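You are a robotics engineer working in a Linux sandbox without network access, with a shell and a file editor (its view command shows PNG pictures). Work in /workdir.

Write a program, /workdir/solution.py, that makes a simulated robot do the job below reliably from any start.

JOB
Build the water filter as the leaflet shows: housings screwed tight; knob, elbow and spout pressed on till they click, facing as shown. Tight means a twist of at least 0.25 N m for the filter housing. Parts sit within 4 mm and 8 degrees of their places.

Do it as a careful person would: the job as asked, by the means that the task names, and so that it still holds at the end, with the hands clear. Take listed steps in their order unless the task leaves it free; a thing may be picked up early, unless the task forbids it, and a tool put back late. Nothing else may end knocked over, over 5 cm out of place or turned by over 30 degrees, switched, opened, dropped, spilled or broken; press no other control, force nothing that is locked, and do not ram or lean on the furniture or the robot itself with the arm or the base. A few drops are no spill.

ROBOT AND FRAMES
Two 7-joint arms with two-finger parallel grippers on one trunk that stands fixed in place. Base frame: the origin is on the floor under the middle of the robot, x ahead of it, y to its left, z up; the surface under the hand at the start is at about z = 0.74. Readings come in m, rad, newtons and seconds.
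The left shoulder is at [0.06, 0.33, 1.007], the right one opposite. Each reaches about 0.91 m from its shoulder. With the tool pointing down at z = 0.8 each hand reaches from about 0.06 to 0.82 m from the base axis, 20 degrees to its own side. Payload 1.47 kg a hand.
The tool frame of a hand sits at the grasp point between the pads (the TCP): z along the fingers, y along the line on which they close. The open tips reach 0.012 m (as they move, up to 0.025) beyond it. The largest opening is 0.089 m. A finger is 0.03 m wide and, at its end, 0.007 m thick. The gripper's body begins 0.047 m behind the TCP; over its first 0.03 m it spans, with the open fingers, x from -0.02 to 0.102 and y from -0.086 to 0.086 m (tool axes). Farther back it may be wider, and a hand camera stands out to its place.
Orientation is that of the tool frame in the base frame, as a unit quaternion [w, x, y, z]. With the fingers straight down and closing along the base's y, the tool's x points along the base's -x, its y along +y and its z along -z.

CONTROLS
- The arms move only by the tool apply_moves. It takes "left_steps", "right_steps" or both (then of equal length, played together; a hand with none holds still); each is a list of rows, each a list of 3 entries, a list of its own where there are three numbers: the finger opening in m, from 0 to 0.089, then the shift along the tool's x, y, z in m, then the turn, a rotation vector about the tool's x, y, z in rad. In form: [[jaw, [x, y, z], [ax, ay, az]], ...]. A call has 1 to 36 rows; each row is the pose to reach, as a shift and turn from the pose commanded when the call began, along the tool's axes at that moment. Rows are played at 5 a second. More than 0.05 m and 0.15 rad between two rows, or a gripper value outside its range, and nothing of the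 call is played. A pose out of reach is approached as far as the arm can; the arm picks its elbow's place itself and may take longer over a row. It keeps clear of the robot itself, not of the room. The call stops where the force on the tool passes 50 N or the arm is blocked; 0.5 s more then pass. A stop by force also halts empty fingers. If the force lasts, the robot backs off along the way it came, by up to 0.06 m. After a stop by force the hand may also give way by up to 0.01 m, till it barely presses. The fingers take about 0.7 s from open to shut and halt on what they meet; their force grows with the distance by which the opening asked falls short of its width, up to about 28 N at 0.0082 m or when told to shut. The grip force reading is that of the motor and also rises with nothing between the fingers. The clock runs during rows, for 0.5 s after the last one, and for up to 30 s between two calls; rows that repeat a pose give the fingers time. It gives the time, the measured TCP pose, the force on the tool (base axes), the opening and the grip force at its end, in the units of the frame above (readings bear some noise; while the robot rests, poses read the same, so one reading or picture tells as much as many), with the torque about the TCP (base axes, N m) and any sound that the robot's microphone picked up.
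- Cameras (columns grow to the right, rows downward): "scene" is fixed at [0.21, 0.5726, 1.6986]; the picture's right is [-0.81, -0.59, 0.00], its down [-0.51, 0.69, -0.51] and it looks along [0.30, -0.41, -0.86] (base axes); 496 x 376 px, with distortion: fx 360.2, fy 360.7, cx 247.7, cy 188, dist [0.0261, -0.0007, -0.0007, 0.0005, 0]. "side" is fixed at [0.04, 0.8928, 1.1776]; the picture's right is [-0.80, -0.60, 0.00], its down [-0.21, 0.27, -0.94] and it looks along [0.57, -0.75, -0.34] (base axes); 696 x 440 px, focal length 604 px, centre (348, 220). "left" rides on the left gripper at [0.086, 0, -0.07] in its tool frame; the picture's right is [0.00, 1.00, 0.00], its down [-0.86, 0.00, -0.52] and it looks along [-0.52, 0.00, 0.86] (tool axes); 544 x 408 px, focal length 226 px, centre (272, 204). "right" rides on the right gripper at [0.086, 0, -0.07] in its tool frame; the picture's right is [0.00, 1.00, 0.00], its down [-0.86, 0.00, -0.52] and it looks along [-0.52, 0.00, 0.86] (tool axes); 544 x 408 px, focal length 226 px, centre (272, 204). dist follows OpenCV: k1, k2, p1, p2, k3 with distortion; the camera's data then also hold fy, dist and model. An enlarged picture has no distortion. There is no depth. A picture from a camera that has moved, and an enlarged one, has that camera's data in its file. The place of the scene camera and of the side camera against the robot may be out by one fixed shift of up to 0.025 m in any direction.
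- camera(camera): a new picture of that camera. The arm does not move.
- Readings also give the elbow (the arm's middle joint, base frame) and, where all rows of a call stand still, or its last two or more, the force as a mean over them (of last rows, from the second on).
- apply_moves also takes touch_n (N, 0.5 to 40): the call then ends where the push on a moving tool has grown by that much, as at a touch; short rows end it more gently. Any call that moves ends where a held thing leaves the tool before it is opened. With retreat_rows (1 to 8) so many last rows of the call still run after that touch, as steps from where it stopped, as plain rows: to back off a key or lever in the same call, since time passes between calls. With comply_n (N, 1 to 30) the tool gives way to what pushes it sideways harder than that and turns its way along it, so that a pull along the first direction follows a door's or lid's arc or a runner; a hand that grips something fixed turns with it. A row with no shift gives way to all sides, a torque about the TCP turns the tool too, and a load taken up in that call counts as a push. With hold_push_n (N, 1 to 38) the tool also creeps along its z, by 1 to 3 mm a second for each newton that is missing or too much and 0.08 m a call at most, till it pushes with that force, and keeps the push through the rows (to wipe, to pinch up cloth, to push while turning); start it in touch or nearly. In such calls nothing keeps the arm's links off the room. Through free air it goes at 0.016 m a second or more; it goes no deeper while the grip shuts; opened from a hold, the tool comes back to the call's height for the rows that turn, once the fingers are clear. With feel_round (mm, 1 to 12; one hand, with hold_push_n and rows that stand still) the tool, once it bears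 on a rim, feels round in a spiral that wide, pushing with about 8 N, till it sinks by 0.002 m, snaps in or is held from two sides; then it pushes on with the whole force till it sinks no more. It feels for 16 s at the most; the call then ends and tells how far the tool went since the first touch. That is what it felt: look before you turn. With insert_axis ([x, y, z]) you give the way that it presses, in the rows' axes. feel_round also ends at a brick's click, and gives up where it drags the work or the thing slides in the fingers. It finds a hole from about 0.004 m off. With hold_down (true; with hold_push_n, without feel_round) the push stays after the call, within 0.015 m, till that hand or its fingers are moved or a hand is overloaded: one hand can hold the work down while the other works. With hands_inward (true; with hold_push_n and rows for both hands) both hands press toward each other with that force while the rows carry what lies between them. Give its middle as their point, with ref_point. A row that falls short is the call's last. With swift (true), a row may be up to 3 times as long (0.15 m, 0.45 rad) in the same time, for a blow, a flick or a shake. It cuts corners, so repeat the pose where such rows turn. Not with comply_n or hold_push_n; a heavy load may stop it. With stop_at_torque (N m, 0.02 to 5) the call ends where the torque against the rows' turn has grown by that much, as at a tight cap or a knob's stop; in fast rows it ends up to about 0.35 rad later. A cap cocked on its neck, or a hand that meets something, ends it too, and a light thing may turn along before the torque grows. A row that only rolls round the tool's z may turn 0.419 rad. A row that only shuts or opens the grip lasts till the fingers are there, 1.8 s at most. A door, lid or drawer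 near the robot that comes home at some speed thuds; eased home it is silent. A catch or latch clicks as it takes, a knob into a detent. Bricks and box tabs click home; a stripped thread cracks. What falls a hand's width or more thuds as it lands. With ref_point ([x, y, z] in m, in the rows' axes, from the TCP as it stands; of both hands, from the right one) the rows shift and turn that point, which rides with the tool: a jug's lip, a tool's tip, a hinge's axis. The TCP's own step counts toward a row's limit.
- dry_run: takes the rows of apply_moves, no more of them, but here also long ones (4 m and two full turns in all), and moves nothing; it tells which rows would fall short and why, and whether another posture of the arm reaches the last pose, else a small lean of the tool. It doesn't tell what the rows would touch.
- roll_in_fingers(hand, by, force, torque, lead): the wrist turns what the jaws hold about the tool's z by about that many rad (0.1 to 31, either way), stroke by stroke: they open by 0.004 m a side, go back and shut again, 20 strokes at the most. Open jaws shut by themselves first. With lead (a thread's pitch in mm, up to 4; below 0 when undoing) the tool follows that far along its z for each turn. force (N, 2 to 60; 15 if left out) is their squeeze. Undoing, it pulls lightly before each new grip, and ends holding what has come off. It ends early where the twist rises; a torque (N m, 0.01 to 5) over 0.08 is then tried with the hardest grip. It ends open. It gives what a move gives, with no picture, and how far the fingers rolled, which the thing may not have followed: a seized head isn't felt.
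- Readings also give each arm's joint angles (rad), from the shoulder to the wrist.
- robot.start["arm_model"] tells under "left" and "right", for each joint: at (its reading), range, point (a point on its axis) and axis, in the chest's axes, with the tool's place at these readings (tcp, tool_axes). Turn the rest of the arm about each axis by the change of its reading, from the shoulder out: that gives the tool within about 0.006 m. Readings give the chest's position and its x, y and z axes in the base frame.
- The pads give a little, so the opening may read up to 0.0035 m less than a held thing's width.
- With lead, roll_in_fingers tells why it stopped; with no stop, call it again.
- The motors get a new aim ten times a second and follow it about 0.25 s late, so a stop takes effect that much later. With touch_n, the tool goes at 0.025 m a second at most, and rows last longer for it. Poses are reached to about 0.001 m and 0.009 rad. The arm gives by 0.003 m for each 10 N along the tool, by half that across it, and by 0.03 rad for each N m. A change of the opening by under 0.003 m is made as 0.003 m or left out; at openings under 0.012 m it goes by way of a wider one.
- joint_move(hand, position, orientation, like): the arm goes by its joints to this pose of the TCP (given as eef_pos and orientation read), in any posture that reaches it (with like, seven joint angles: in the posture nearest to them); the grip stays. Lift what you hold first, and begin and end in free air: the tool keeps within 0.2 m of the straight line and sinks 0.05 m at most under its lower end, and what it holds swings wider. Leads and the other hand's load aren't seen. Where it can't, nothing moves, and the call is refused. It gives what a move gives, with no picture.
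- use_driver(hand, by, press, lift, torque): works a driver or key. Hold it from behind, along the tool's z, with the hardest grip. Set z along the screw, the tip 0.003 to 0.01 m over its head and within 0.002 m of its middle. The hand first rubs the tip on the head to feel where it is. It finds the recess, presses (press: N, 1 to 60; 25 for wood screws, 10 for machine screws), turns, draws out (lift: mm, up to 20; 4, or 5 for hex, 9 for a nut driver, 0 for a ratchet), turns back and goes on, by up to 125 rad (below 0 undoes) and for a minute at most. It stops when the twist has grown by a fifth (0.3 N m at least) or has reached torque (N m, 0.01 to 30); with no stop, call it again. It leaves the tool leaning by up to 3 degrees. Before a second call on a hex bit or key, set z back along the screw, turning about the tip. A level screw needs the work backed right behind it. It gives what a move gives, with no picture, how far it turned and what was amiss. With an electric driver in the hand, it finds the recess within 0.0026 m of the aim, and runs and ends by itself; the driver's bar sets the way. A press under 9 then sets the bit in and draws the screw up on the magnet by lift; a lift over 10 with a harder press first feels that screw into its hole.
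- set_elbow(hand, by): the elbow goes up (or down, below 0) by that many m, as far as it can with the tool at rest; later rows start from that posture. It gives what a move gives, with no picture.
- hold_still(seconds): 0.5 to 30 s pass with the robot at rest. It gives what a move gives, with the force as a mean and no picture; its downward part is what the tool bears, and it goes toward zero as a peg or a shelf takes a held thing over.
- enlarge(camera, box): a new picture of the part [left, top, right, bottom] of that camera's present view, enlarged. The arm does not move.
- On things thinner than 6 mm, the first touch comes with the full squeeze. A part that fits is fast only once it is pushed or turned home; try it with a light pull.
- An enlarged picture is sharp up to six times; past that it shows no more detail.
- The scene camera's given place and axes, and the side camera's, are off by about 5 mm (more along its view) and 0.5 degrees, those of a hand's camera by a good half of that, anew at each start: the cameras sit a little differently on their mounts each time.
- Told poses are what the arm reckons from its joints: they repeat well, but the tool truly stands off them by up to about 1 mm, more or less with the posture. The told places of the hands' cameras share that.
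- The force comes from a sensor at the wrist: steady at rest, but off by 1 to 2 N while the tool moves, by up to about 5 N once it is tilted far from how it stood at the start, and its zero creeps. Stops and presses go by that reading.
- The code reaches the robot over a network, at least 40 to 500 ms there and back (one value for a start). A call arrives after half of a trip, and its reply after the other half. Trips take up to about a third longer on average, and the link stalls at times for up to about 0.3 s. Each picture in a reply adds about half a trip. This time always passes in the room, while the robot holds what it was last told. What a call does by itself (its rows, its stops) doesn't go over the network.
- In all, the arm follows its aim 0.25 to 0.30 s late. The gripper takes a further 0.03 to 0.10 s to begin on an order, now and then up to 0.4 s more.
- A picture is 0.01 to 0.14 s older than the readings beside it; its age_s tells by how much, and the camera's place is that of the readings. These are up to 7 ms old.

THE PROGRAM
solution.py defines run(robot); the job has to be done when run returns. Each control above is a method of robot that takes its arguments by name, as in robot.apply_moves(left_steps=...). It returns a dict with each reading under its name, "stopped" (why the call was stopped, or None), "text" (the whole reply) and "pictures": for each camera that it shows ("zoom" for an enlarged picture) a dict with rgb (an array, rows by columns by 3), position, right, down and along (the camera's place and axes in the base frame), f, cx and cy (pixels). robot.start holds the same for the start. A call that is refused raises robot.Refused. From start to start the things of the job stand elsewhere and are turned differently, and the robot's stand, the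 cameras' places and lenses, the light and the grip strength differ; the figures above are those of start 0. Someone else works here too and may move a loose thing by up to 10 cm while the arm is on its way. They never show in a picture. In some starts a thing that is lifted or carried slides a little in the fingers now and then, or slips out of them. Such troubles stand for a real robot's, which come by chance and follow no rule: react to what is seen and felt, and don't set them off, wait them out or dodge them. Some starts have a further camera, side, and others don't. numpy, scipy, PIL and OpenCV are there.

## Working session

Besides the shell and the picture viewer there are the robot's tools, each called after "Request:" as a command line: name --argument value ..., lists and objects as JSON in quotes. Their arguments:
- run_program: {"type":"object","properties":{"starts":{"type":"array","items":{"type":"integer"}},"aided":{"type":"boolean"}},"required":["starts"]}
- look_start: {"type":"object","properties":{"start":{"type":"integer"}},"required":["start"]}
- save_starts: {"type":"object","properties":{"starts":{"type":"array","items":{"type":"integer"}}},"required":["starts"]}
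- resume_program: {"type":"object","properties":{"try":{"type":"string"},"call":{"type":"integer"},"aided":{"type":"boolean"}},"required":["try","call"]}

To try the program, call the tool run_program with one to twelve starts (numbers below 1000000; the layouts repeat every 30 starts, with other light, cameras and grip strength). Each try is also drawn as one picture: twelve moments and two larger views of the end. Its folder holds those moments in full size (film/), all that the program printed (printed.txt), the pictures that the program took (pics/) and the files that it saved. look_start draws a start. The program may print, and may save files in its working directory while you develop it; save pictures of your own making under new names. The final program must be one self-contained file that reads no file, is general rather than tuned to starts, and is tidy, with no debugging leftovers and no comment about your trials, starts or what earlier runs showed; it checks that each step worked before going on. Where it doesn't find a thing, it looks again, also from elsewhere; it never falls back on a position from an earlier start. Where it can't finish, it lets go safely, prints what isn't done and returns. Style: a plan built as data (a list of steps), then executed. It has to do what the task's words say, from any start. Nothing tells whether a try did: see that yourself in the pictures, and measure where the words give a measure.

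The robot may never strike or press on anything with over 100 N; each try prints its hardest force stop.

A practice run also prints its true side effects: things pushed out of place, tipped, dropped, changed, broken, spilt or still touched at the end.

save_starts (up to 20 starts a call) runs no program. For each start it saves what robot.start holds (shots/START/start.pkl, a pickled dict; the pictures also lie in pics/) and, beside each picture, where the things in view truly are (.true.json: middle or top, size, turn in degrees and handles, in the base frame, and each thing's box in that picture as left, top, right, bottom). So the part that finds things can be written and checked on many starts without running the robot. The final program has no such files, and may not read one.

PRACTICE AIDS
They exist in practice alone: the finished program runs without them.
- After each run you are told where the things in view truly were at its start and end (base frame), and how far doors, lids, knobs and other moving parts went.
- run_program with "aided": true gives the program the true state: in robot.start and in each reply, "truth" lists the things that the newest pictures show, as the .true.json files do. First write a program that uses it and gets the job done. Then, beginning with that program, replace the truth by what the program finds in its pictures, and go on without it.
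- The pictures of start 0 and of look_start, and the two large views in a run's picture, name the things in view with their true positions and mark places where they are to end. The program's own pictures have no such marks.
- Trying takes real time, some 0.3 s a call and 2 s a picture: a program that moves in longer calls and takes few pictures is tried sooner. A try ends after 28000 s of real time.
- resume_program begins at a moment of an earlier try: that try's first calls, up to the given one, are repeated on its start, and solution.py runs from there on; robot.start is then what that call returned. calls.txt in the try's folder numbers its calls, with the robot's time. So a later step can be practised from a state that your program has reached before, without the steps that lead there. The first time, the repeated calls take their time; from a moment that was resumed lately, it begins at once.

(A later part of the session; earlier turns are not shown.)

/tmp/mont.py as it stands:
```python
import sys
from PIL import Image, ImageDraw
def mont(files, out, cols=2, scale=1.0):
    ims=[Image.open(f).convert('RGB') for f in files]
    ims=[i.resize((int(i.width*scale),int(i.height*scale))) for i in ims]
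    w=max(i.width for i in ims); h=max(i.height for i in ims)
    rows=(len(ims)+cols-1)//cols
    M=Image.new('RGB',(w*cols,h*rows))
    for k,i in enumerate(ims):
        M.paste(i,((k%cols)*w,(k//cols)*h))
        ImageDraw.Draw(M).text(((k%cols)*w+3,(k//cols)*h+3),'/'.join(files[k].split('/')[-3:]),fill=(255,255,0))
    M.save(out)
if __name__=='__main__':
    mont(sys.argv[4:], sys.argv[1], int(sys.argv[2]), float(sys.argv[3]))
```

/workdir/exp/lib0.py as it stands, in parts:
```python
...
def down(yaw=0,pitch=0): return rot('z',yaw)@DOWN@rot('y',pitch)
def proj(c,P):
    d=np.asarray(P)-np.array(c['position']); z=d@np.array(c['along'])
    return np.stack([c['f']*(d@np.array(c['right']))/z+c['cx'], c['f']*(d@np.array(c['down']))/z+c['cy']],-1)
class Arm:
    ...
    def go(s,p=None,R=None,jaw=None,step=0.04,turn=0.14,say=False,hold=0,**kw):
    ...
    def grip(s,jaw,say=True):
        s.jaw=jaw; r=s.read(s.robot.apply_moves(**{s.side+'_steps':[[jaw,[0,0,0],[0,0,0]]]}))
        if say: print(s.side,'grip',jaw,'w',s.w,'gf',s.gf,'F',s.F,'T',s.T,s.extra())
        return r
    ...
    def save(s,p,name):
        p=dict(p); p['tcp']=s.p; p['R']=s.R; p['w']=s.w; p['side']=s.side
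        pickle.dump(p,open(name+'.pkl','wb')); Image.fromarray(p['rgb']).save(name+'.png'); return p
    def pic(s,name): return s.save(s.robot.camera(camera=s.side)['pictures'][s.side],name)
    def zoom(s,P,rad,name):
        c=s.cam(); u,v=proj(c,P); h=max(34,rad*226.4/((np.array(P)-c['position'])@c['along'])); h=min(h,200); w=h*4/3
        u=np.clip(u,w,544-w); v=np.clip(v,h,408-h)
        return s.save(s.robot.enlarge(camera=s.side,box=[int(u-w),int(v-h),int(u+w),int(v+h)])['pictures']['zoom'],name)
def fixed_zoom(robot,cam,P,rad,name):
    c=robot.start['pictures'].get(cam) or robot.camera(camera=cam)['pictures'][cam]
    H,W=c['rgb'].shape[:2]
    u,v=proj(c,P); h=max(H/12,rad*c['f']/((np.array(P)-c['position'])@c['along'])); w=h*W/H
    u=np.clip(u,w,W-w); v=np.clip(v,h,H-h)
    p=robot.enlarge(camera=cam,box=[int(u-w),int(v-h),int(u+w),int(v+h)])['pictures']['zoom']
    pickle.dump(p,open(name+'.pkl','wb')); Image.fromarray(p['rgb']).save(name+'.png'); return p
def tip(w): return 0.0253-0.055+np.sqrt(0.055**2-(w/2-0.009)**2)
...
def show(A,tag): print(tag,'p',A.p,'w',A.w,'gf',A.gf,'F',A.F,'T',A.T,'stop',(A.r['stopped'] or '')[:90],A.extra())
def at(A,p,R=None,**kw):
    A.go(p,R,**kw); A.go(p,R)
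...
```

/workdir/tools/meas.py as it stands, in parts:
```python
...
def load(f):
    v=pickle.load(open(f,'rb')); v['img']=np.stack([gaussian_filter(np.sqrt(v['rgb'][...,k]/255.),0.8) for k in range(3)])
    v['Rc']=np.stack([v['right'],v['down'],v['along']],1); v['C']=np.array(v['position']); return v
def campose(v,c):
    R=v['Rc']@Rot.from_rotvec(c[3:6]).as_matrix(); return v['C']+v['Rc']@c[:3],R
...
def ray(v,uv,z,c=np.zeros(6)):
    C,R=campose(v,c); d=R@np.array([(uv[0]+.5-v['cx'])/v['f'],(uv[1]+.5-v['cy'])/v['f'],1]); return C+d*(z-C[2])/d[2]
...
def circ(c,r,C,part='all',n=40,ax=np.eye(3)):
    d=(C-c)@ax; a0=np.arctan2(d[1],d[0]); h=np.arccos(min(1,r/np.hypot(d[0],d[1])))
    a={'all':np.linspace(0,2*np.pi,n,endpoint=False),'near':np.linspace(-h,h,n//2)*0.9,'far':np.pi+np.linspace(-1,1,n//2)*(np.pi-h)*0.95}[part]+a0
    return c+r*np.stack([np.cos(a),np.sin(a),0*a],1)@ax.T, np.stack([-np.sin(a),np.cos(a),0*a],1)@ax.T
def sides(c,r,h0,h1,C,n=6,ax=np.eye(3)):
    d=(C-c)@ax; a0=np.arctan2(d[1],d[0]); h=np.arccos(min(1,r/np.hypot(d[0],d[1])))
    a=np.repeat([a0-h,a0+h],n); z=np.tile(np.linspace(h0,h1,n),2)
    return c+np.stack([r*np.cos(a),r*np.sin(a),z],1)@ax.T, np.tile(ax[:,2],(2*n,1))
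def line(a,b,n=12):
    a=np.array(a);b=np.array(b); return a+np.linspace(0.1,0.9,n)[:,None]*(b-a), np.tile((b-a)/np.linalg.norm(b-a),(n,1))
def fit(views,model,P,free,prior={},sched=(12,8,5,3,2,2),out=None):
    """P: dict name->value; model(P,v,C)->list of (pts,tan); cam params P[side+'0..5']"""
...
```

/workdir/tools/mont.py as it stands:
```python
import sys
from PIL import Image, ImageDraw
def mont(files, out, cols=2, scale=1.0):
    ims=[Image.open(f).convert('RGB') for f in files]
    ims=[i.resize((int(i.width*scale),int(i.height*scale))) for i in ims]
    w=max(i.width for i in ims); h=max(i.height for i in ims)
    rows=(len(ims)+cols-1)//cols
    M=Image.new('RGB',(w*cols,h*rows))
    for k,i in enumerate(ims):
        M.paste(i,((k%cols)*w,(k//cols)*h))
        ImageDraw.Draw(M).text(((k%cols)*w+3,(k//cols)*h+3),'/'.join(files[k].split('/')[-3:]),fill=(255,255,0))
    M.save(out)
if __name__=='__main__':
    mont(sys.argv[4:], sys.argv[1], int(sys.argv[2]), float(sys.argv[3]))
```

View /tmp/m1.png

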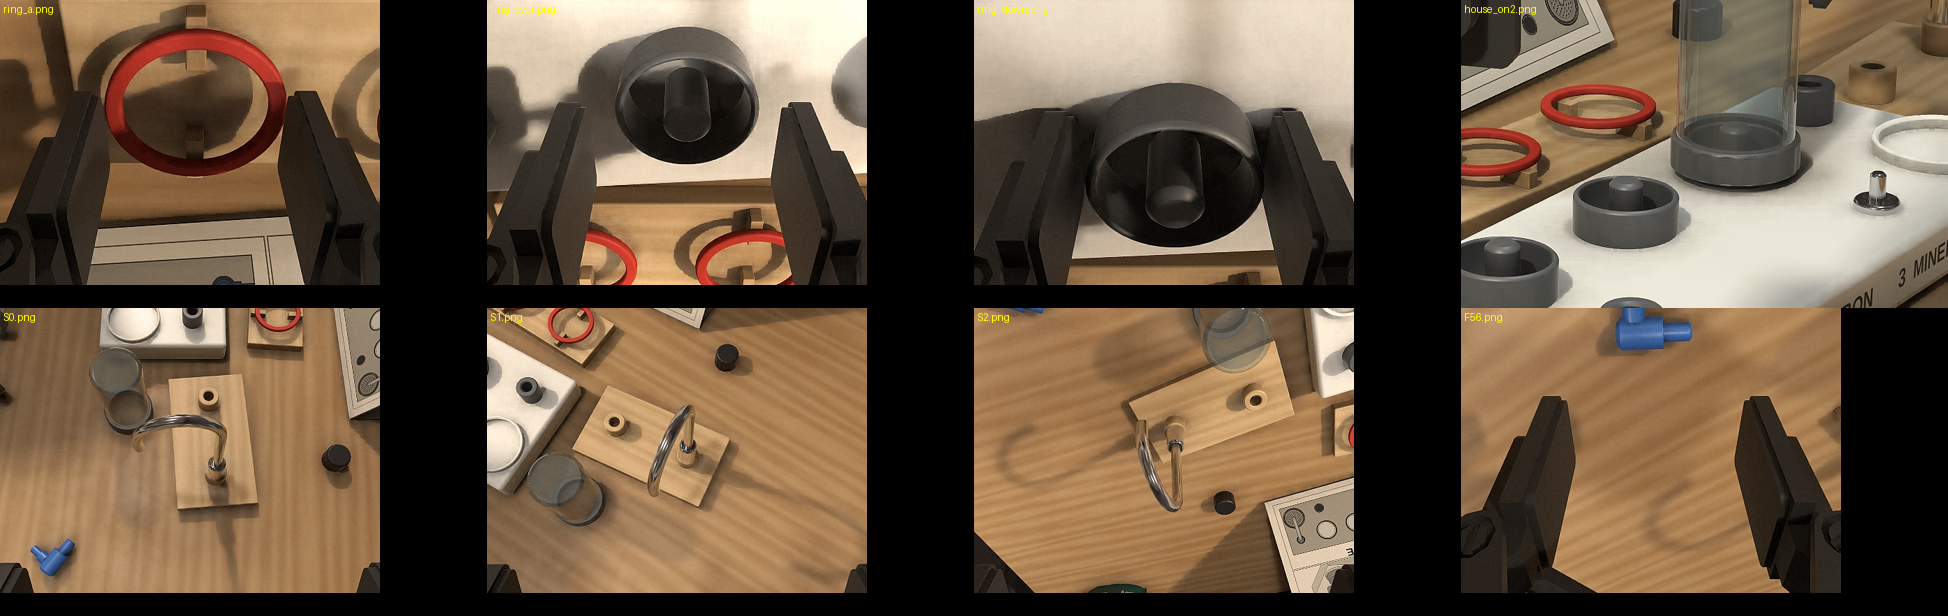

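```bash
cd /workdir
cat > exp/e6.py <<'EOF'
def run(robot):
    L=Arm(robot,'left'); R=Arm(robot,'right')
    L.go([0.4,0.42,1.0],down(20))
    C=np.array([0.705,-0.06,0.762])
    def test(name):
        show(R,name); R.go(R.p+[0,0,0.015],step=0.005); show(R,'  lift'); fixed_zoom(robot,'side',C+[0,0,0.01],0.035,name); R.go(R.p-[0,0,0.015],step=0.005)
    R.go([0.66,-0.06,0.88],down(-4),jaw=0.066); at(R,[0.705,-0.06,0.81]); 
    R.go(C+[0,0,-0.004+tip(0.05)],step=0.02)
    R.grip(0.046,False); test('o46'); R.zoom(C,0.04,'o46z')
    R.grip(0.038,False); test('o38'); R.zoom(C,0.04,'o38z')
    R.grip(0.066,False); R.go(R.p+[0,0,0.03]); R.grip(0.018,False); at(R,C+[0,0,-0.003+tip(0.02)],step=0.02); R.grip(0.026,False); test('i26'); R.zoom(C,0.04,'i26z'); R.grip(0.018,False)
    R.go(R.p+[0,0,0.03]); R.grip(0.022,False); W=C+R.R[:,1]*-0.0235; at(R,W+[0,0,0.04]); at(R,W+[0,0,-0.003+tip(0.01)],step=0.02); R.grip(0.0,False); test('w0'); R.zoom(C,0.04,'w0z')
    R.grip(0.02,False); R.go(R.p+[0,0,0.05])
EOF
cat exp/lib0.py exp/e6.py > solution.py
```

```text
(no output)
```

Request:
run_program --starts '[0]'

```text
start 0: the program ran to its end; ended at 48 s after 39 calls; force stops 0; side effects: none; picture: runs/009_start0/film.png
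truly, at the start (base frame, m): sealing ring middle [0.717, 0.11, 0.762], turned -94.0 degrees; white cartridge middle [0.474, 0.524, 0.777], turned 176.0 degrees; end plug middle [0.429, 0.314, 0.749], turned 124.0 degrees; sealing ring middle [0.711, 0.025, 0.762], turned -94.0 degrees; black cartridge middle [0.638, 0.265, 0.777], turned -27.0 degrees; end plug middle [0.43, 0.169, 0.749], turned 24.0 degrees; sealing ring middle [0.705, -0.06, 0.762], turned -94.0 degrees; blue cartridge middle [0.56, 0.388, 0.777], turned 143.0 degrees; end plug middle [0.752, 0.371, 0.749], turned -52.0 degrees; drip cup middle [0.831, 0.449, 0.75], turned 58.0 degrees; drip grate middle [0.601, 0.532, 0.747], turned 105.0 degrees; filter housing middle [0.525, -0.185, 0.789], turned -90.0 degrees; filter housing middle [0.351, -0.035, 0.767], turned 85.0 degrees; filter housing middle [0.329, -0.185, 0.767], turned -130.0 degrees; tap knob middle [0.765, -0.244, 0.749], turned 132.0 degrees; inlet elbow middle [0.449, -0.351, 0.748], turned -37.0 degrees
truly, at the end (base frame, m): sealing ring middle [0.718, 0.111, 0.762], turned -94.0 degrees; white cartridge middle [0.474, 0.524, 0.777], turned 176.0 degrees; end plug middle [0.429, 0.314, 0.749], turned 124.0 degrees; sealing ring middle [0.712, 0.026, 0.762], turned -94.0 degrees; black cartridge middle [0.638, 0.265, 0.777], turned -27.0 degrees; end plug middle [0.43, 0.169, 0.749], turned 24.0 degrees; sealing ring middle [0.705, -0.063, 0.762], turned -99.0 degrees; blue cartridge middle [0.56, 0.388, 0.777], turned 143.0 degrees; end plug middle [0.752, 0.371, 0.749], turned -52.0 degrees; drip cup middle [0.831, 0.449, 0.75], turned 58.0 degrees; drip grate middle [0.601, 0.532, 0.747], turned 105.0 degrees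; filter housing middle [0.525, -0.185, 0.789], turned -90.0 degrees; filter housing middle [0.351, -0.035, 0.767], turned 85.0 degrees; filter housing middle [0.329, -0.185, 0.767], turned -130.0 degrees; tap knob middle [0.765, -0.244, 0.749], turned 132.0 degrees; inlet elbow middle [0.449, -0.351, 0.748], turned -37.0 degrees
o46 p [ 0.7043 -0.0603  0.7809] w 0.0465 gf 0.7 F [ 0.1 -0.1  1.1] T [0.02 0.   0.  ] stop  []
  lift p [ 0.7044 -0.0603  0.795 ] w 0.0459 gf 0.1 F [-0.1  0.   0.1] T [ 0.   -0.02  0.  ] stop  []
o38 p [ 0.706  -0.0594  0.7884] w 0.0372 gf 2.1 F [-2.3 -1.2  9.9] T [0.03 0.15 0.  ] stop  []
  lift p [ 0.7046 -0.06    0.795 ] w 0.0363 gf 0.1 F [-0.4 -0.1  0. ] T [ 0.01 -0.06 -0.01] stop  []
i26 p [ 0.7053 -0.0595  0.7831] w 0.0261 gf 0.1 F [ 0.1 -0.8  1.1] T [-0.01 -0.01  0.01] stop  []
  lift p [ 0.7047 -0.0597  0.7986] w 0.0261 gf 0.0 F [-0.2  0.  -0.3] T [ 0.02 -0.01  0.  ] stop  []
w0 p [ 0.7033 -0.0842  0.784 ] w 0.0105 gf 27.7 F [-0.2 -0.2  0. ] T [ 0.03 -0.02  0.  ] stop  []
  lift p [ 0.7035 -0.0845  0.7989] w 0.0105 gf 28.0 F [ 0.1 -0.1  0. ] T [0.   0.02 0.  ] stop  []
```

```bash
cd /workdir; cd $(ls -d runs/* | tail -1); pwd; python3 ../../tools/mont.py /tmp/m1.png 4 0.6 o46.png o38.png i26.png w0.png o46z.png o38z.png i26z.png w0z.png
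```

```text
/workdir/runs/009_start0
```

View /tmp/m1.png

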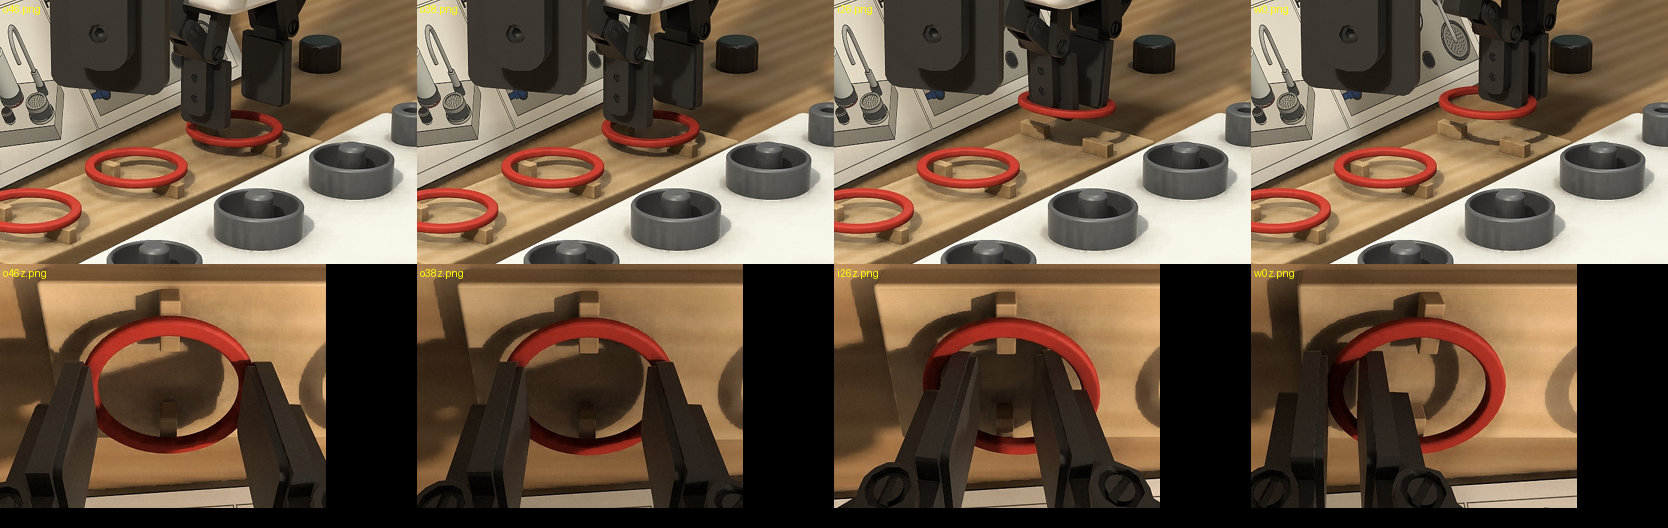

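```bash
cd /workdir
cat > tools/meas2.py <<'EOF'
import sys; sys.path.insert(0,'/workdir/tools')
from meas import *
def L(n,run='008'):
    v=load(f'runs/{run}_start0/{n}.pkl'); v['name']=n; return v
def tip(w): return 0.0253-0.055+np.sqrt(0.055**2-(w/2-0.009)**2)
P=dict(x=0.5899,y=0.0834,a=0,nr=0.0218,nh=0.015,pr=0.0118,ph=0.018,pi=0.0058,fx=0.015,fy=0,ft=0,fth=0.006,zt=0.772,ix=-0.071,iy=0.1,ox=0.01,oy=-0.165)
def model(P,v,C):
    m=[]; C0=v['C']
    if v['name'][0]=='F':
        W=lambda x,y,z:v['tcp']+v['R']@[x,y,z]; t=tip(v['w'])+P['ft']; h=v['w']/2+P['fy']
        for s in(-1,1):
            m+=[line(W(-P['fx'],s*h,t-0.003),W(-P['fx'],s*h,t-0.028)),line(W(-0.013,s*h,t),W(0.013,s*h,t)),line(W(P['fx'],s*(h+0.001),t),W(P['fx'],s*(h+0.005),t),5),line(W(P['fx'],s*(h+P['fth']),t-0.001),W(P['fx'],s*(h+P['fth']),t-0.008),6)]
        return m
    R=Rot.from_rotvec([0,0,P['a']]).as_matrix(); o=np.array([P['x'],P['y'],P['zt']]); W=lambda x,y,z=0:o+R@[x,y,z]
    for y in(-0.085,0,0.085):
        m+=[circ(W(0,y,P['nh']),P['nr'],C0,'far'),circ(W(0,y),P['nr'],C0,'near'),sides(W(0,y),P['nr'],0.002,0.013,C0,4)]
    for x,y in((P['ix'],P['iy']),(P['ox'],P['oy'])):
        m+=[circ(W(x,y,P['ph']),P['pr'],C0,'far'),circ(W(x,y),P['pr'],C0,'near'),sides(W(x,y),P['pr'],0.002,0.013,C0,4)]
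    return m
if __name__=='__main__':
    V=[L(n) for n in 'R0 R1 R2 R3'.split()]; F=[L(n) for n in 'F89 F56 F30'.split()]; VL=[L(n,'005') for n in 'L0 L1 L2 L3'.split()]
    FL=[L(n,'005') for n in('fing_89','fing_60','fing_30')]
    for f in FL: f['name']='F'
    for side,V,F,init in(('right',V,F,[0,0,0]),('left',VL,FL,[0.0023,0.002,-0.006])):
        cams=[side+str(k) for k in range(6)]; prior={k:(0,0.004 if k[-1] in '012' else 0.005) for k in cams}
        Q=dict(P); Q.update(zip(cams,init))
        Q=fit(F,model,Q,cams[:3],prior,sched=(20,14,8,4)); print({k:round(float(Q[k])*1000,2) for k in cams[:3]})
        Q=fit(V,model,Q,['x','y','a']+cams,prior,sched=(10,8,5,3,2)); print({k:round(float(Q[k])*1000,2) for k in cams+['x','y','a']})
        Q=fit(V+F,model,Q,['x','y','a','zt','nr','nh','pr','ph','fx','fy','ft','fth']+cams,prior,sched=(8,5,3,2),out='/tmp/m_%s.png'%side); print({k:round(float(x)*1000,2) for k,x in Q.items()})
        pickle.dump(Q,open(f'tools/cal_{side}.pkl','wb'))
EOF
export OMP_NUM_THREADS=1; time python3 tools/meas2.py;  python3 -c "
from PIL import Image
a=Image.open('/tmp/m_right.png'); a.crop((0,408,1632,816)).save('/tmp/m1.png')"
```

```text
Traceback (most recent call last):
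  File "/workdir/tools/meas2.py", line 27, in <module>
    Q=fit(F,model,Q,cams[:3],prior,sched=(20,14,8,4)); print({k:round(float(Q[k])*1000,2) for k in cams[:3]})
  File "/workdir/tools/meas.py", line 53, in fit
    o=least_squares(res,np.array([P.get(k,0) for k in free])*1e3,loss='cauchy',f_scale=max(0.4,s/5),max_nfev=12)
  File "/workdir/tools/meas.py", line 51, in res
    r.append([(Q[k]-m)/sd*0.5 for k,(m,sd) in prior.items()])
               ~^^^
KeyError: 'right3'

real	0m1.177s
user	0m0.646s
sys	0m0.253s
Traceback (most recent call last):
  File "<string>", line 3, in <module>
    a=Image.open('/tmp/m_right.png'); a.crop((0,408,1632,816)).save('/tmp/m1.png')
FileNotFoundError: [Errno 2] No such file or directory: '/tmp/m_right.png'
```

View /tmp/m1.png

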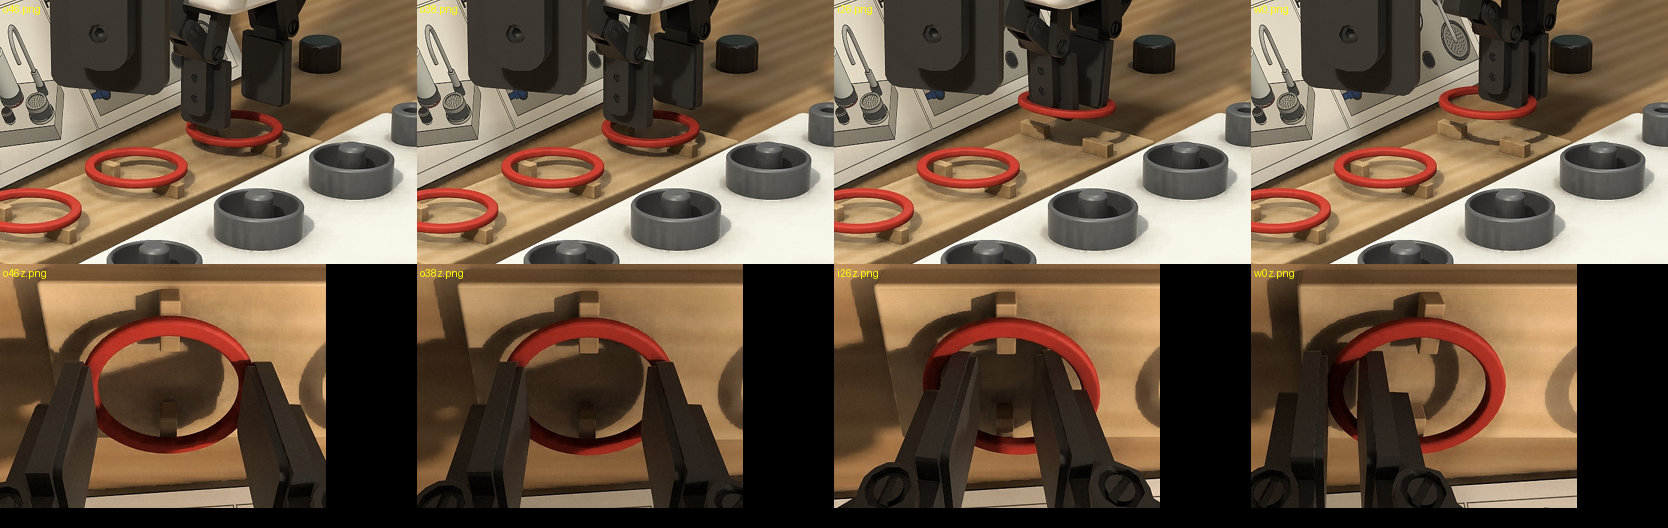

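```bash
cd /workdir; sed -i 's/r.append(\[(Q\[k\]-m)/r.append([(Q.get(k,0)-m)/' tools/meas.py; export OMP_NUM_THREADS=1; time python3 tools/meas2.py
```

```text
median abs res 0.19294029180549324
{'right0': -1.1, 'right1': -1.03, 'right2': 3.51}
median abs res 0.19607254262309157
{'right0': -1.59, 'right1': 1.41, 'right2': 2.15, 'right3': 7.29, 'right4': 4.17, 'right5': -6.72, 'x': 590.08, 'y': 84.92, 'a': 6.03}
median abs res 0.16264657603741875
{'x': 590.36, 'y': 84.75, 'a': 0.38, 'nr': 21.94, 'nh': 14.34, 'pr': 11.93, 'ph': 16.81, 'pi': 5.8, 'fx': 14.74, 'fy': -0.15, 'ft': -1.71, 'fth': 7.38, 'zt': 772.22, 'ix': -71.0, 'iy': 100.0, 'ox': 10.0, 'oy': -165.0, 'right0': -1.56, 'right1': 0.57, 'right2': 2.31, 'right3': 4.6, 'right4': 3.46, 'right5': -1.18}
median abs res 0.3598765862765029
{'left0': 2.19, 'left1': 1.62, 'left2': -3.51}
median abs res 0.31498946480476137
{'left0': 2.26, 'left1': 1.96, 'left2': -7.05, 'left3': -0.07, 'left4': 1.2, 'left5': -2.69, 'x': 589.92, 'y': 83.33, 'a': 0.5}
median abs res 0.1909006996236423
{'x': 590.05, 'y': 83.33, 'a': -3.37, 'nr': 21.74, 'nh': 13.66, 'pr': 11.7, 'ph': 16.78, 'pi': 5.8, 'fx': 14.65, 'fy': 0.32, 'ft': -1.48, 'fth': 6.83, 'zt': 772.95, 'ix': -71.0, 'iy': 100.0, 'ox': 10.0, 'oy': -165.0, 'left0': 2.22, 'left1': 2.23, 'left2': -6.79, 'left3': 0.94, 'left4': 0.3, 'left5': 0.9}
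real	0m9.543s
user	0m9.058s
sys	0m0.182s
```

```bash
cd /workdir; cat > tools/meas3.py <<'EOF'
import sys; sys.path.insert(0,'/workdir/tools')
from meas import *
from meas2 import L
cal=pickle.load(open('tools/cal_right.pkl','rb')); C6={k:v for k,v in cal.items() if k.startswith('right')}
c6=np.array([C6['right%d'%k] for k in range(6)])
def tri(obs):
    A=0;b=0
    for v,uv in obs:
        C,_=campose(v,c6); d=ray(v,uv,0.5,c6)-C; d/=np.linalg.norm(d); M=np.eye(3)-np.outer(d,d); A=A+M; b=b+M@C
    return np.linalg.solve(A,b)
def pr(P): print({k:round(float(x)*1000,2) for k,x in P.items() if not k.startswith('right')})
if __name__=='__main__':
    S=[L(n) for n in('S0','S1','S2')]; k=1/0.7
    u=lambda x,y,i:((x-487*i)*k,(y-308)*k)
    print('bush',tri([(S[0],u(208,396,0)),(S[1],u(616,422,1)),(S[2],u(1255,399,2))]))
    print('sleeve top',tri([(S[0],u(218,463,0)),(S[1],u(687,446,1)),(S[2],u(1175,445,2))]))
    for n,p in zip('abcd',[(169,379),(241,375),(258,502),(178,509)]): print(n,ray(S[0],u(*p,0),0.752,c6))
    def tube(Pts,r,C):
        T=np.gradient(Pts,axis=0); T/=np.linalg.norm(T,axis=1)[:,None]; n=np.cross(T,Pts-C); n/=np.linalg.norm(n,axis=1)[:,None]
        return np.vstack([Pts+r*n,Pts-r*n]),np.vstack([T,T])
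    def model(P,v,C):
        R=Rot.from_rotvec([0,0,P['a']]).as_matrix(); o=np.array([P['x'],P['y'],0]); W=lambda x,y,z=0:o+R@[x,y,z]; C0=v['C']
        t=np.linspace(0,np.pi,24); m=[tube(np.array([W(-P['R']+P['R']*np.cos(a),0,P['za']+P['R']*np.sin(a)) for a in t]),P['r'],C)]
        m+=[sides(W(0,0,0),P['r'],0.81,0.87,C0,10),sides(W(0,0,0),P['sr'],0.772,0.792,C0,8),circ(W(0,0,P['sz']),P['sr'],C0,'far',16)]
        m+=[circ(W(0,0,P['bz']),P['br'],C0,'near',20),circ(W(P['qx'],P['qy'],P['bz']),P['br'],C0,'all',30),circ(W(P['qx'],P['qy'],P['tz']),P['br'],C0,'near',20)]
        c=[W(P['hx']*i,P['y0'] if j<0 else P['y1'],P['tz']) for i,j in((-1,-1),(1,-1),(1,1),(-1,1))]
        m+=[line(c[i],c[(i+1)%4]) for i in range(4)]
        return m
    P=dict(C6,x=0.625,y=-0.275,a=0.12,R=0.036,za=0.885,r=0.0045,sr=0.008,sz=0.795,bz=0.766,br=0.01,qx=0,qy=0.08,tz=0.752,hx=0.04,y0=-0.035,y1=0.11)
    b=tri([(S[0],u(208,396,0)),(S[1],u(616,422,1)),(S[2],u(1255,399,2))]); s=tri([(S[0],u(218,463,0)),(S[1],u(687,446,1)),(S[2],u(1175,445,2))])
    P.update(x=s[0],y=s[1],sz=s[2],bz=b[2],qy=np.linalg.norm((b-s)[:2]),a=np.arctan2(*( (b-s)[1::-1]))-np.pi/2)
    P=fit(S,model,P,'R za hx y0 y1'.split(),sched=(20,14,10))
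    P=fit(S,model,P,'x y a R za r sr sz bz br qx qy tz hx y0 y1'.split(),sched=(8,5,3,2),out='/tmp/a.png'); pr(P)
    Image.fromarray(np.vstack([np.array(Image.open('/tmp/a.png')),np.hstack([L(n)['rgb'][:408,:544] if L(n)['rgb'].shape[1]>=544 else cv2.resize(L(n)['rgb'],(544,408)) for n in('E0','E1','H0')])])).save('/tmp/m1.png')
EOF
export OMP_NUM_THREADS=1; python3 tools/meas3.py
```

```text
bush [ 0.619  -0.1773  0.7661]
sleeve top [ 0.6261 -0.2662  0.7938]
a [ 0.5726 -0.1467  0.752 ]
b [ 0.6589 -0.1409  0.752 ]
c [ 0.6734 -0.2967  0.752 ]
d [ 0.5854 -0.305   0.752 ]
median abs res 1.300952925951212
median abs res 0.38768492873278126
{'x': 626.0, 'y': -267.03, 'a': 79.67, 'R': 35.62, 'za': 870.74, 'r': 4.6, 'sr': 8.76, 'sz': 796.4, 'bz': 764.03, 'br': 9.47, 'qx': -1.22, 'qy': 89.2, 'tz': 750.68, 'hx': 44.67, 'y0': -34.36, 'y1': 125.18}
```

View /tmp/m1.png

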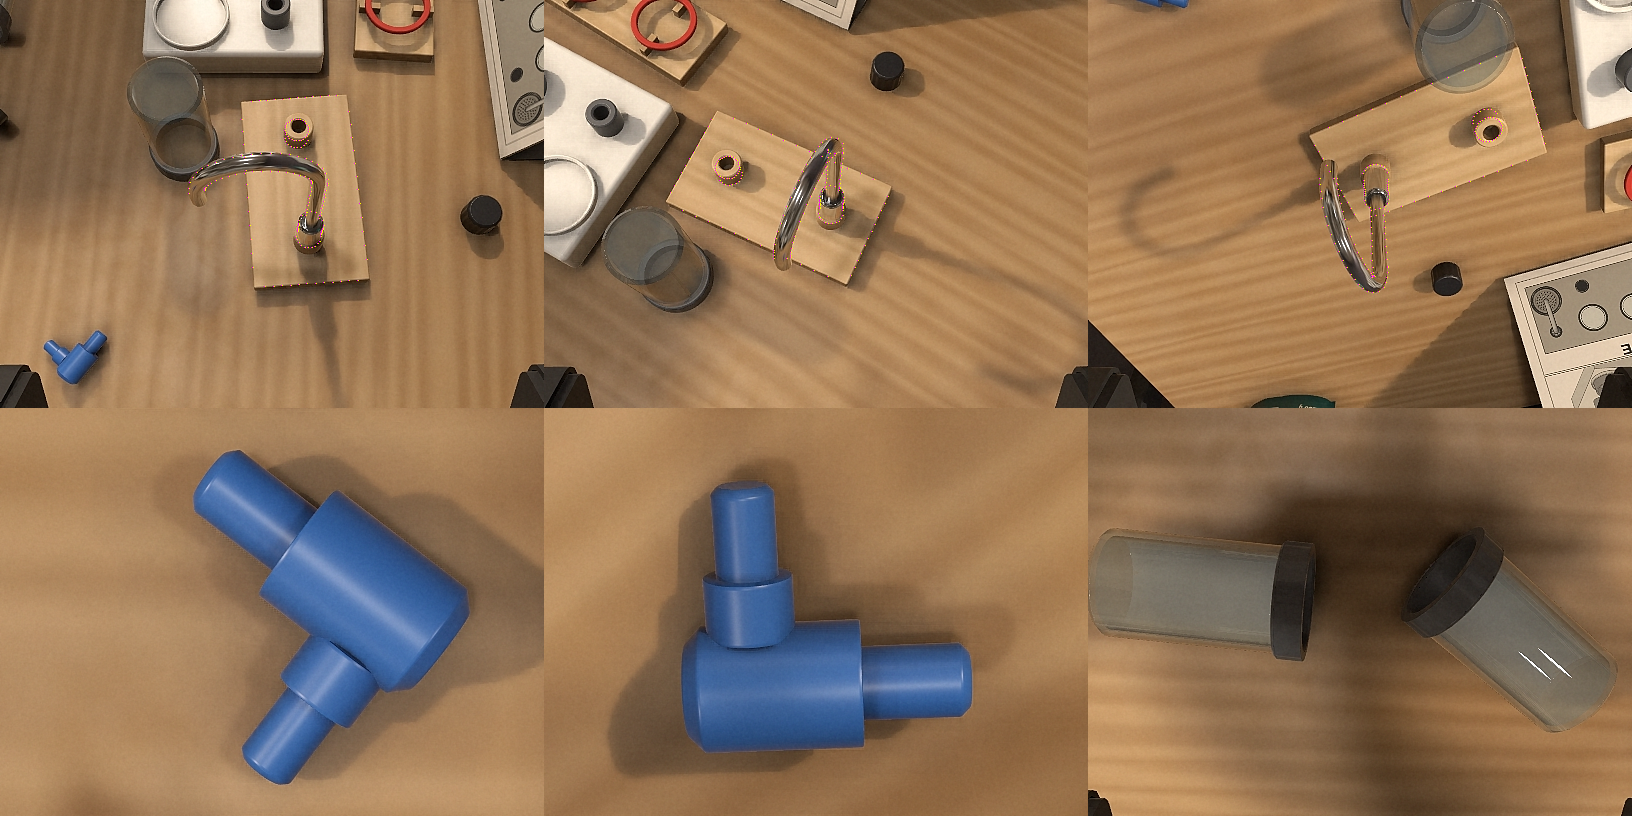

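```bash
cd /workdir
cat > tools/meas4.py <<'EOF'
import sys; sys.path.insert(0,'/workdir/tools')
from meas3 import *
calL=pickle.load(open('tools/cal_left.pkl','rb')); C6.update({k:v for k,v in calL.items() if k.startswith('left')})
outs=[]
def add(f): outs.append(np.array(Image.open(f)))
E=[L('E0'),L('E1'),L('elbow','004')]
top=tri([(E[0],(432,250)),(E[1],(142,286))]); st=tri([(E[0],(215,68)),(E[1],(427,272))]); br=tri([(E[0],(265,365)),(E[1],(200,78))]); print(top,st,br)
def model(P,v,C):
    R=Rot.from_euler('ZYX',[P['a'],P['b'],P['c']]).as_matrix(); o=np.array([P['x'],P['y'],P['z']]); C0=v['C']
    A=R@np.array([[0,0,1],[1,0,0],[0,1,0.]]); Bx=R@np.array([[0,1,0],[0,0,1],[1,0,0.]])
    W=lambda x,y=0:o+R@[x,y,0]
    return [sides(o,P['r'],0.001,0.012,C0,6,A),sides(o,P['sr'],-0.013,-0.002,C0,6,A),circ(W(0),P['r'],C0,'near',16,A),circ(W(-P['sl']),0.004,C0,'near',12,A),circ(W(P['h']),0.007,C0,'near',12,A),
      sides(W(P['bx']),P['cr'],0.011,0.016,C0,4,Bx),sides(W(P['bx']),P['br'],0.02,0.028,C0,6,Bx),circ(W(P['bx'],P['cl']),P['cr'],C0,'near',12,Bx),circ(W(P['bx'],P['bl']),0.0035,C0,'near',10,Bx)]
u=(top-st)/np.linalg.norm(top-st); o=st+u*0.016; b=br-o; b-=u*(b@u); b/=np.linalg.norm(b); e=Rot.from_matrix(np.stack([u,b,np.cross(u,b)],1)).as_euler('ZYX')
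P=dict(C6,x=o[0],y=o[1],z=o[2],a=e[0],b=e[1],c=e[2],r=0.0095,sr=0.0055,sl=0.016,h=0.026,bx=0.017,cr=0.0065,br=0.0045,cl=0.018,bl=0.031)
P=fit(E,model,P,'x y z a b c'.split(),sched=(20,14,10)); P=fit(E,model,P,'x y z a b c r sr sl h bx cr br cl bl'.split(),sched=(10,6,4,3),out='/tmp/a.png'); pr(P); add('/tmp/a.png')
H=[L('H0'),L('house2','004')]
def model(P,v,C):
    R=Rot.from_euler('ZY',[P['a'],P['b']]).as_matrix(); o=np.array([P['x'],P['y'],P['z']]); C0=v['C']; A=R@np.array([[0,0,1],[1,0,0],[0,1,0.]]); W=lambda x:o+R@[x,0,0]
    return [sides(o,P['r'],0.002,0.01,C0,4,A),sides(o,P['tr'],0.02,0.09,C0,12,A),circ(W(0),P['r'],C0,'near',30,A),circ(W(P['ch']),P['r'],C0,'near',30,A),circ(W(P['h']),0.024,C0,'near',20,A),circ(W(0),P['ri'],C0,'far',20,A)]
P=dict(C6,x=0.351-0.049*np.cos(1.484),y=-0.035-0.049*np.sin(1.484),z=0.7685,a=1.484,b=0.03,r=0.0285,tr=0.026,ch=0.013,h=0.098,ri=0.024)
P=fit(H,model,P,'x y z a r tr ch h ri'.split(),sched=(10,6,4,3),out='/tmp/a.png'); pr(P); add('/tmp/a.png')
K=[L('K0'),L('K1'),L('L2','005')]
def model(P,v,C):
    R=Rot.from_rotvec([0,0,P['a']]).as_matrix(); o=np.array([P['x'],P['y'],0]); W=lambda x,y,z=0:o+R@[x,y,z]; C0=v['C']; m=[]
    c=[W(P['hx']*i,P['hy']*j,P['tz']) for i,j in((-1,-1),(1,-1),(1,1),(-1,1))]
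    m+=[line(c[i],c[(i+1)%4]) for i in range(4)]
    for y in(-0.085,0,0.085): m+=[circ(W(0,y,P['rz']),P['ro'],C0),circ(W(0,y,P['rz']),P['ri'],C0)]
    return m
P=dict(C6,x=0.711,y=0.025,a=-0.07,hx=0.035,hy=0.125,tz=0.75,rz=0.762,ro=0.028,ri=0.0235)
P=fit(K,model,P,'x y a hx hy tz rz ro ri'.split(),sched=(14,10,6,4,3),out='/tmp/a.png'); pr(P); add('/tmp/a.png')
M=np.zeros((408*3,1632,3),'u1')
for i,o in enumerate(outs): o=o[:408,:1632]; M[408*i:408*i+o.shape[0],:o.shape[1]]=o
Image.fromarray(M).resize((1224,918)).save('/tmp/m1.png')
v=load('runs/001_start0/pics/000_left.png'.replace('pics/000_left.png','leaf_all.png').replace('leaf_all.png','../004_start0/leaf0.pkl')); cl=np.array([C6['left%d'%k] for k in range(6)])
print('leaflet foot',ray(v,(341,268),0.742,cl),ray(v,(117,274),0.742,cl))
st=pickle.load(open('shots/0/start.pkl','rb'))['pictures']
def r2(c,uv):
    d=np.array(c['right'])*(uv[0]-c['cx'])/c['f']+np.array(c['down'])*(uv[1]-c['cy'])/c['f']+c['along']; return np.array(c['position']),d/np.linalg.norm(d)
def t2(a,b):
    A=0;y=0
    for C,d in(r2(st['scene'],a),r2(st['side'],b)): M=np.eye(3)-np.outer(d,d); A=A+M; y=y+M@C
    return np.linalg.solve(A,y)
print('TL',t2((104,69),(183,95)),'TR',t2((205,7),(329,73)),'BL',t2((175,169),(254,253)),'BR',t2((244,97),(383,194)),'rear foot',t2((128,146),(183,231)),'bag',t2((259,42),(404,165)))
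EOF
export OMP_NUM_THREADS=1; python3 tools/meas4.py
```

```text
[ 0.4432 -0.3721  0.755 ] [ 0.4703 -0.3409  0.749 ] [ 0.427  -0.3481  0.7451]
median abs res 1.3895192995056638
median abs res 0.3133193891657839
{'left0': 2.22, 'left1': 2.23, 'left2': -6.79, 'left3': 0.94, 'left4': 0.3, 'left5': 0.9, 'x': 460.38, 'y': -353.29, 'z': 749.41, 'a': -2220.79, 'b': 6.41, 'c': -2973.59, 'r': 9.49, 'sr': 5.5, 'sl': 15.96, 'h': 25.98, 'bx': 15.94, 'cr': 6.44, 'br': 4.45, 'cl': 16.93, 'bl': 30.04}
median abs res 0.43885395839889274
{'left0': 2.22, 'left1': 2.23, 'left2': -6.79, 'left3': 0.94, 'left4': 0.3, 'left5': 0.9, 'x': 346.19, 'y': -83.81, 'z': 768.07, 'a': 1485.99, 'b': 30.0, 'r': 28.51, 'tr': 25.3, 'ch': 13.38, 'h': 96.64, 'ri': 25.31}
median abs res 0.7712778783180403
{'left0': 2.22, 'left1': 2.23, 'left2': -6.79, 'left3': 0.94, 'left4': 0.3, 'left5': 0.9, 'x': 711.28, 'y': 24.66, 'a': -70.42, 'hx': 33.87, 'hy': 126.17, 'tz': 751.14, 'rz': 761.71, 'ro': 28.56, 'ri': 22.05}
leaflet foot [0.7767 0.2267 0.742 ] [ 0.7881 -0.2007  0.742 ]
TL [0.9995 0.1593 1.0053] TR [ 0.9442 -0.2159  1.0156] BL [0.7756 0.1963 0.7467] BR [ 0.7616 -0.1743  0.7678] rear foot [0.9515 0.2198 0.7557] bag [ 0.8994 -0.4718  0.7495]
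```

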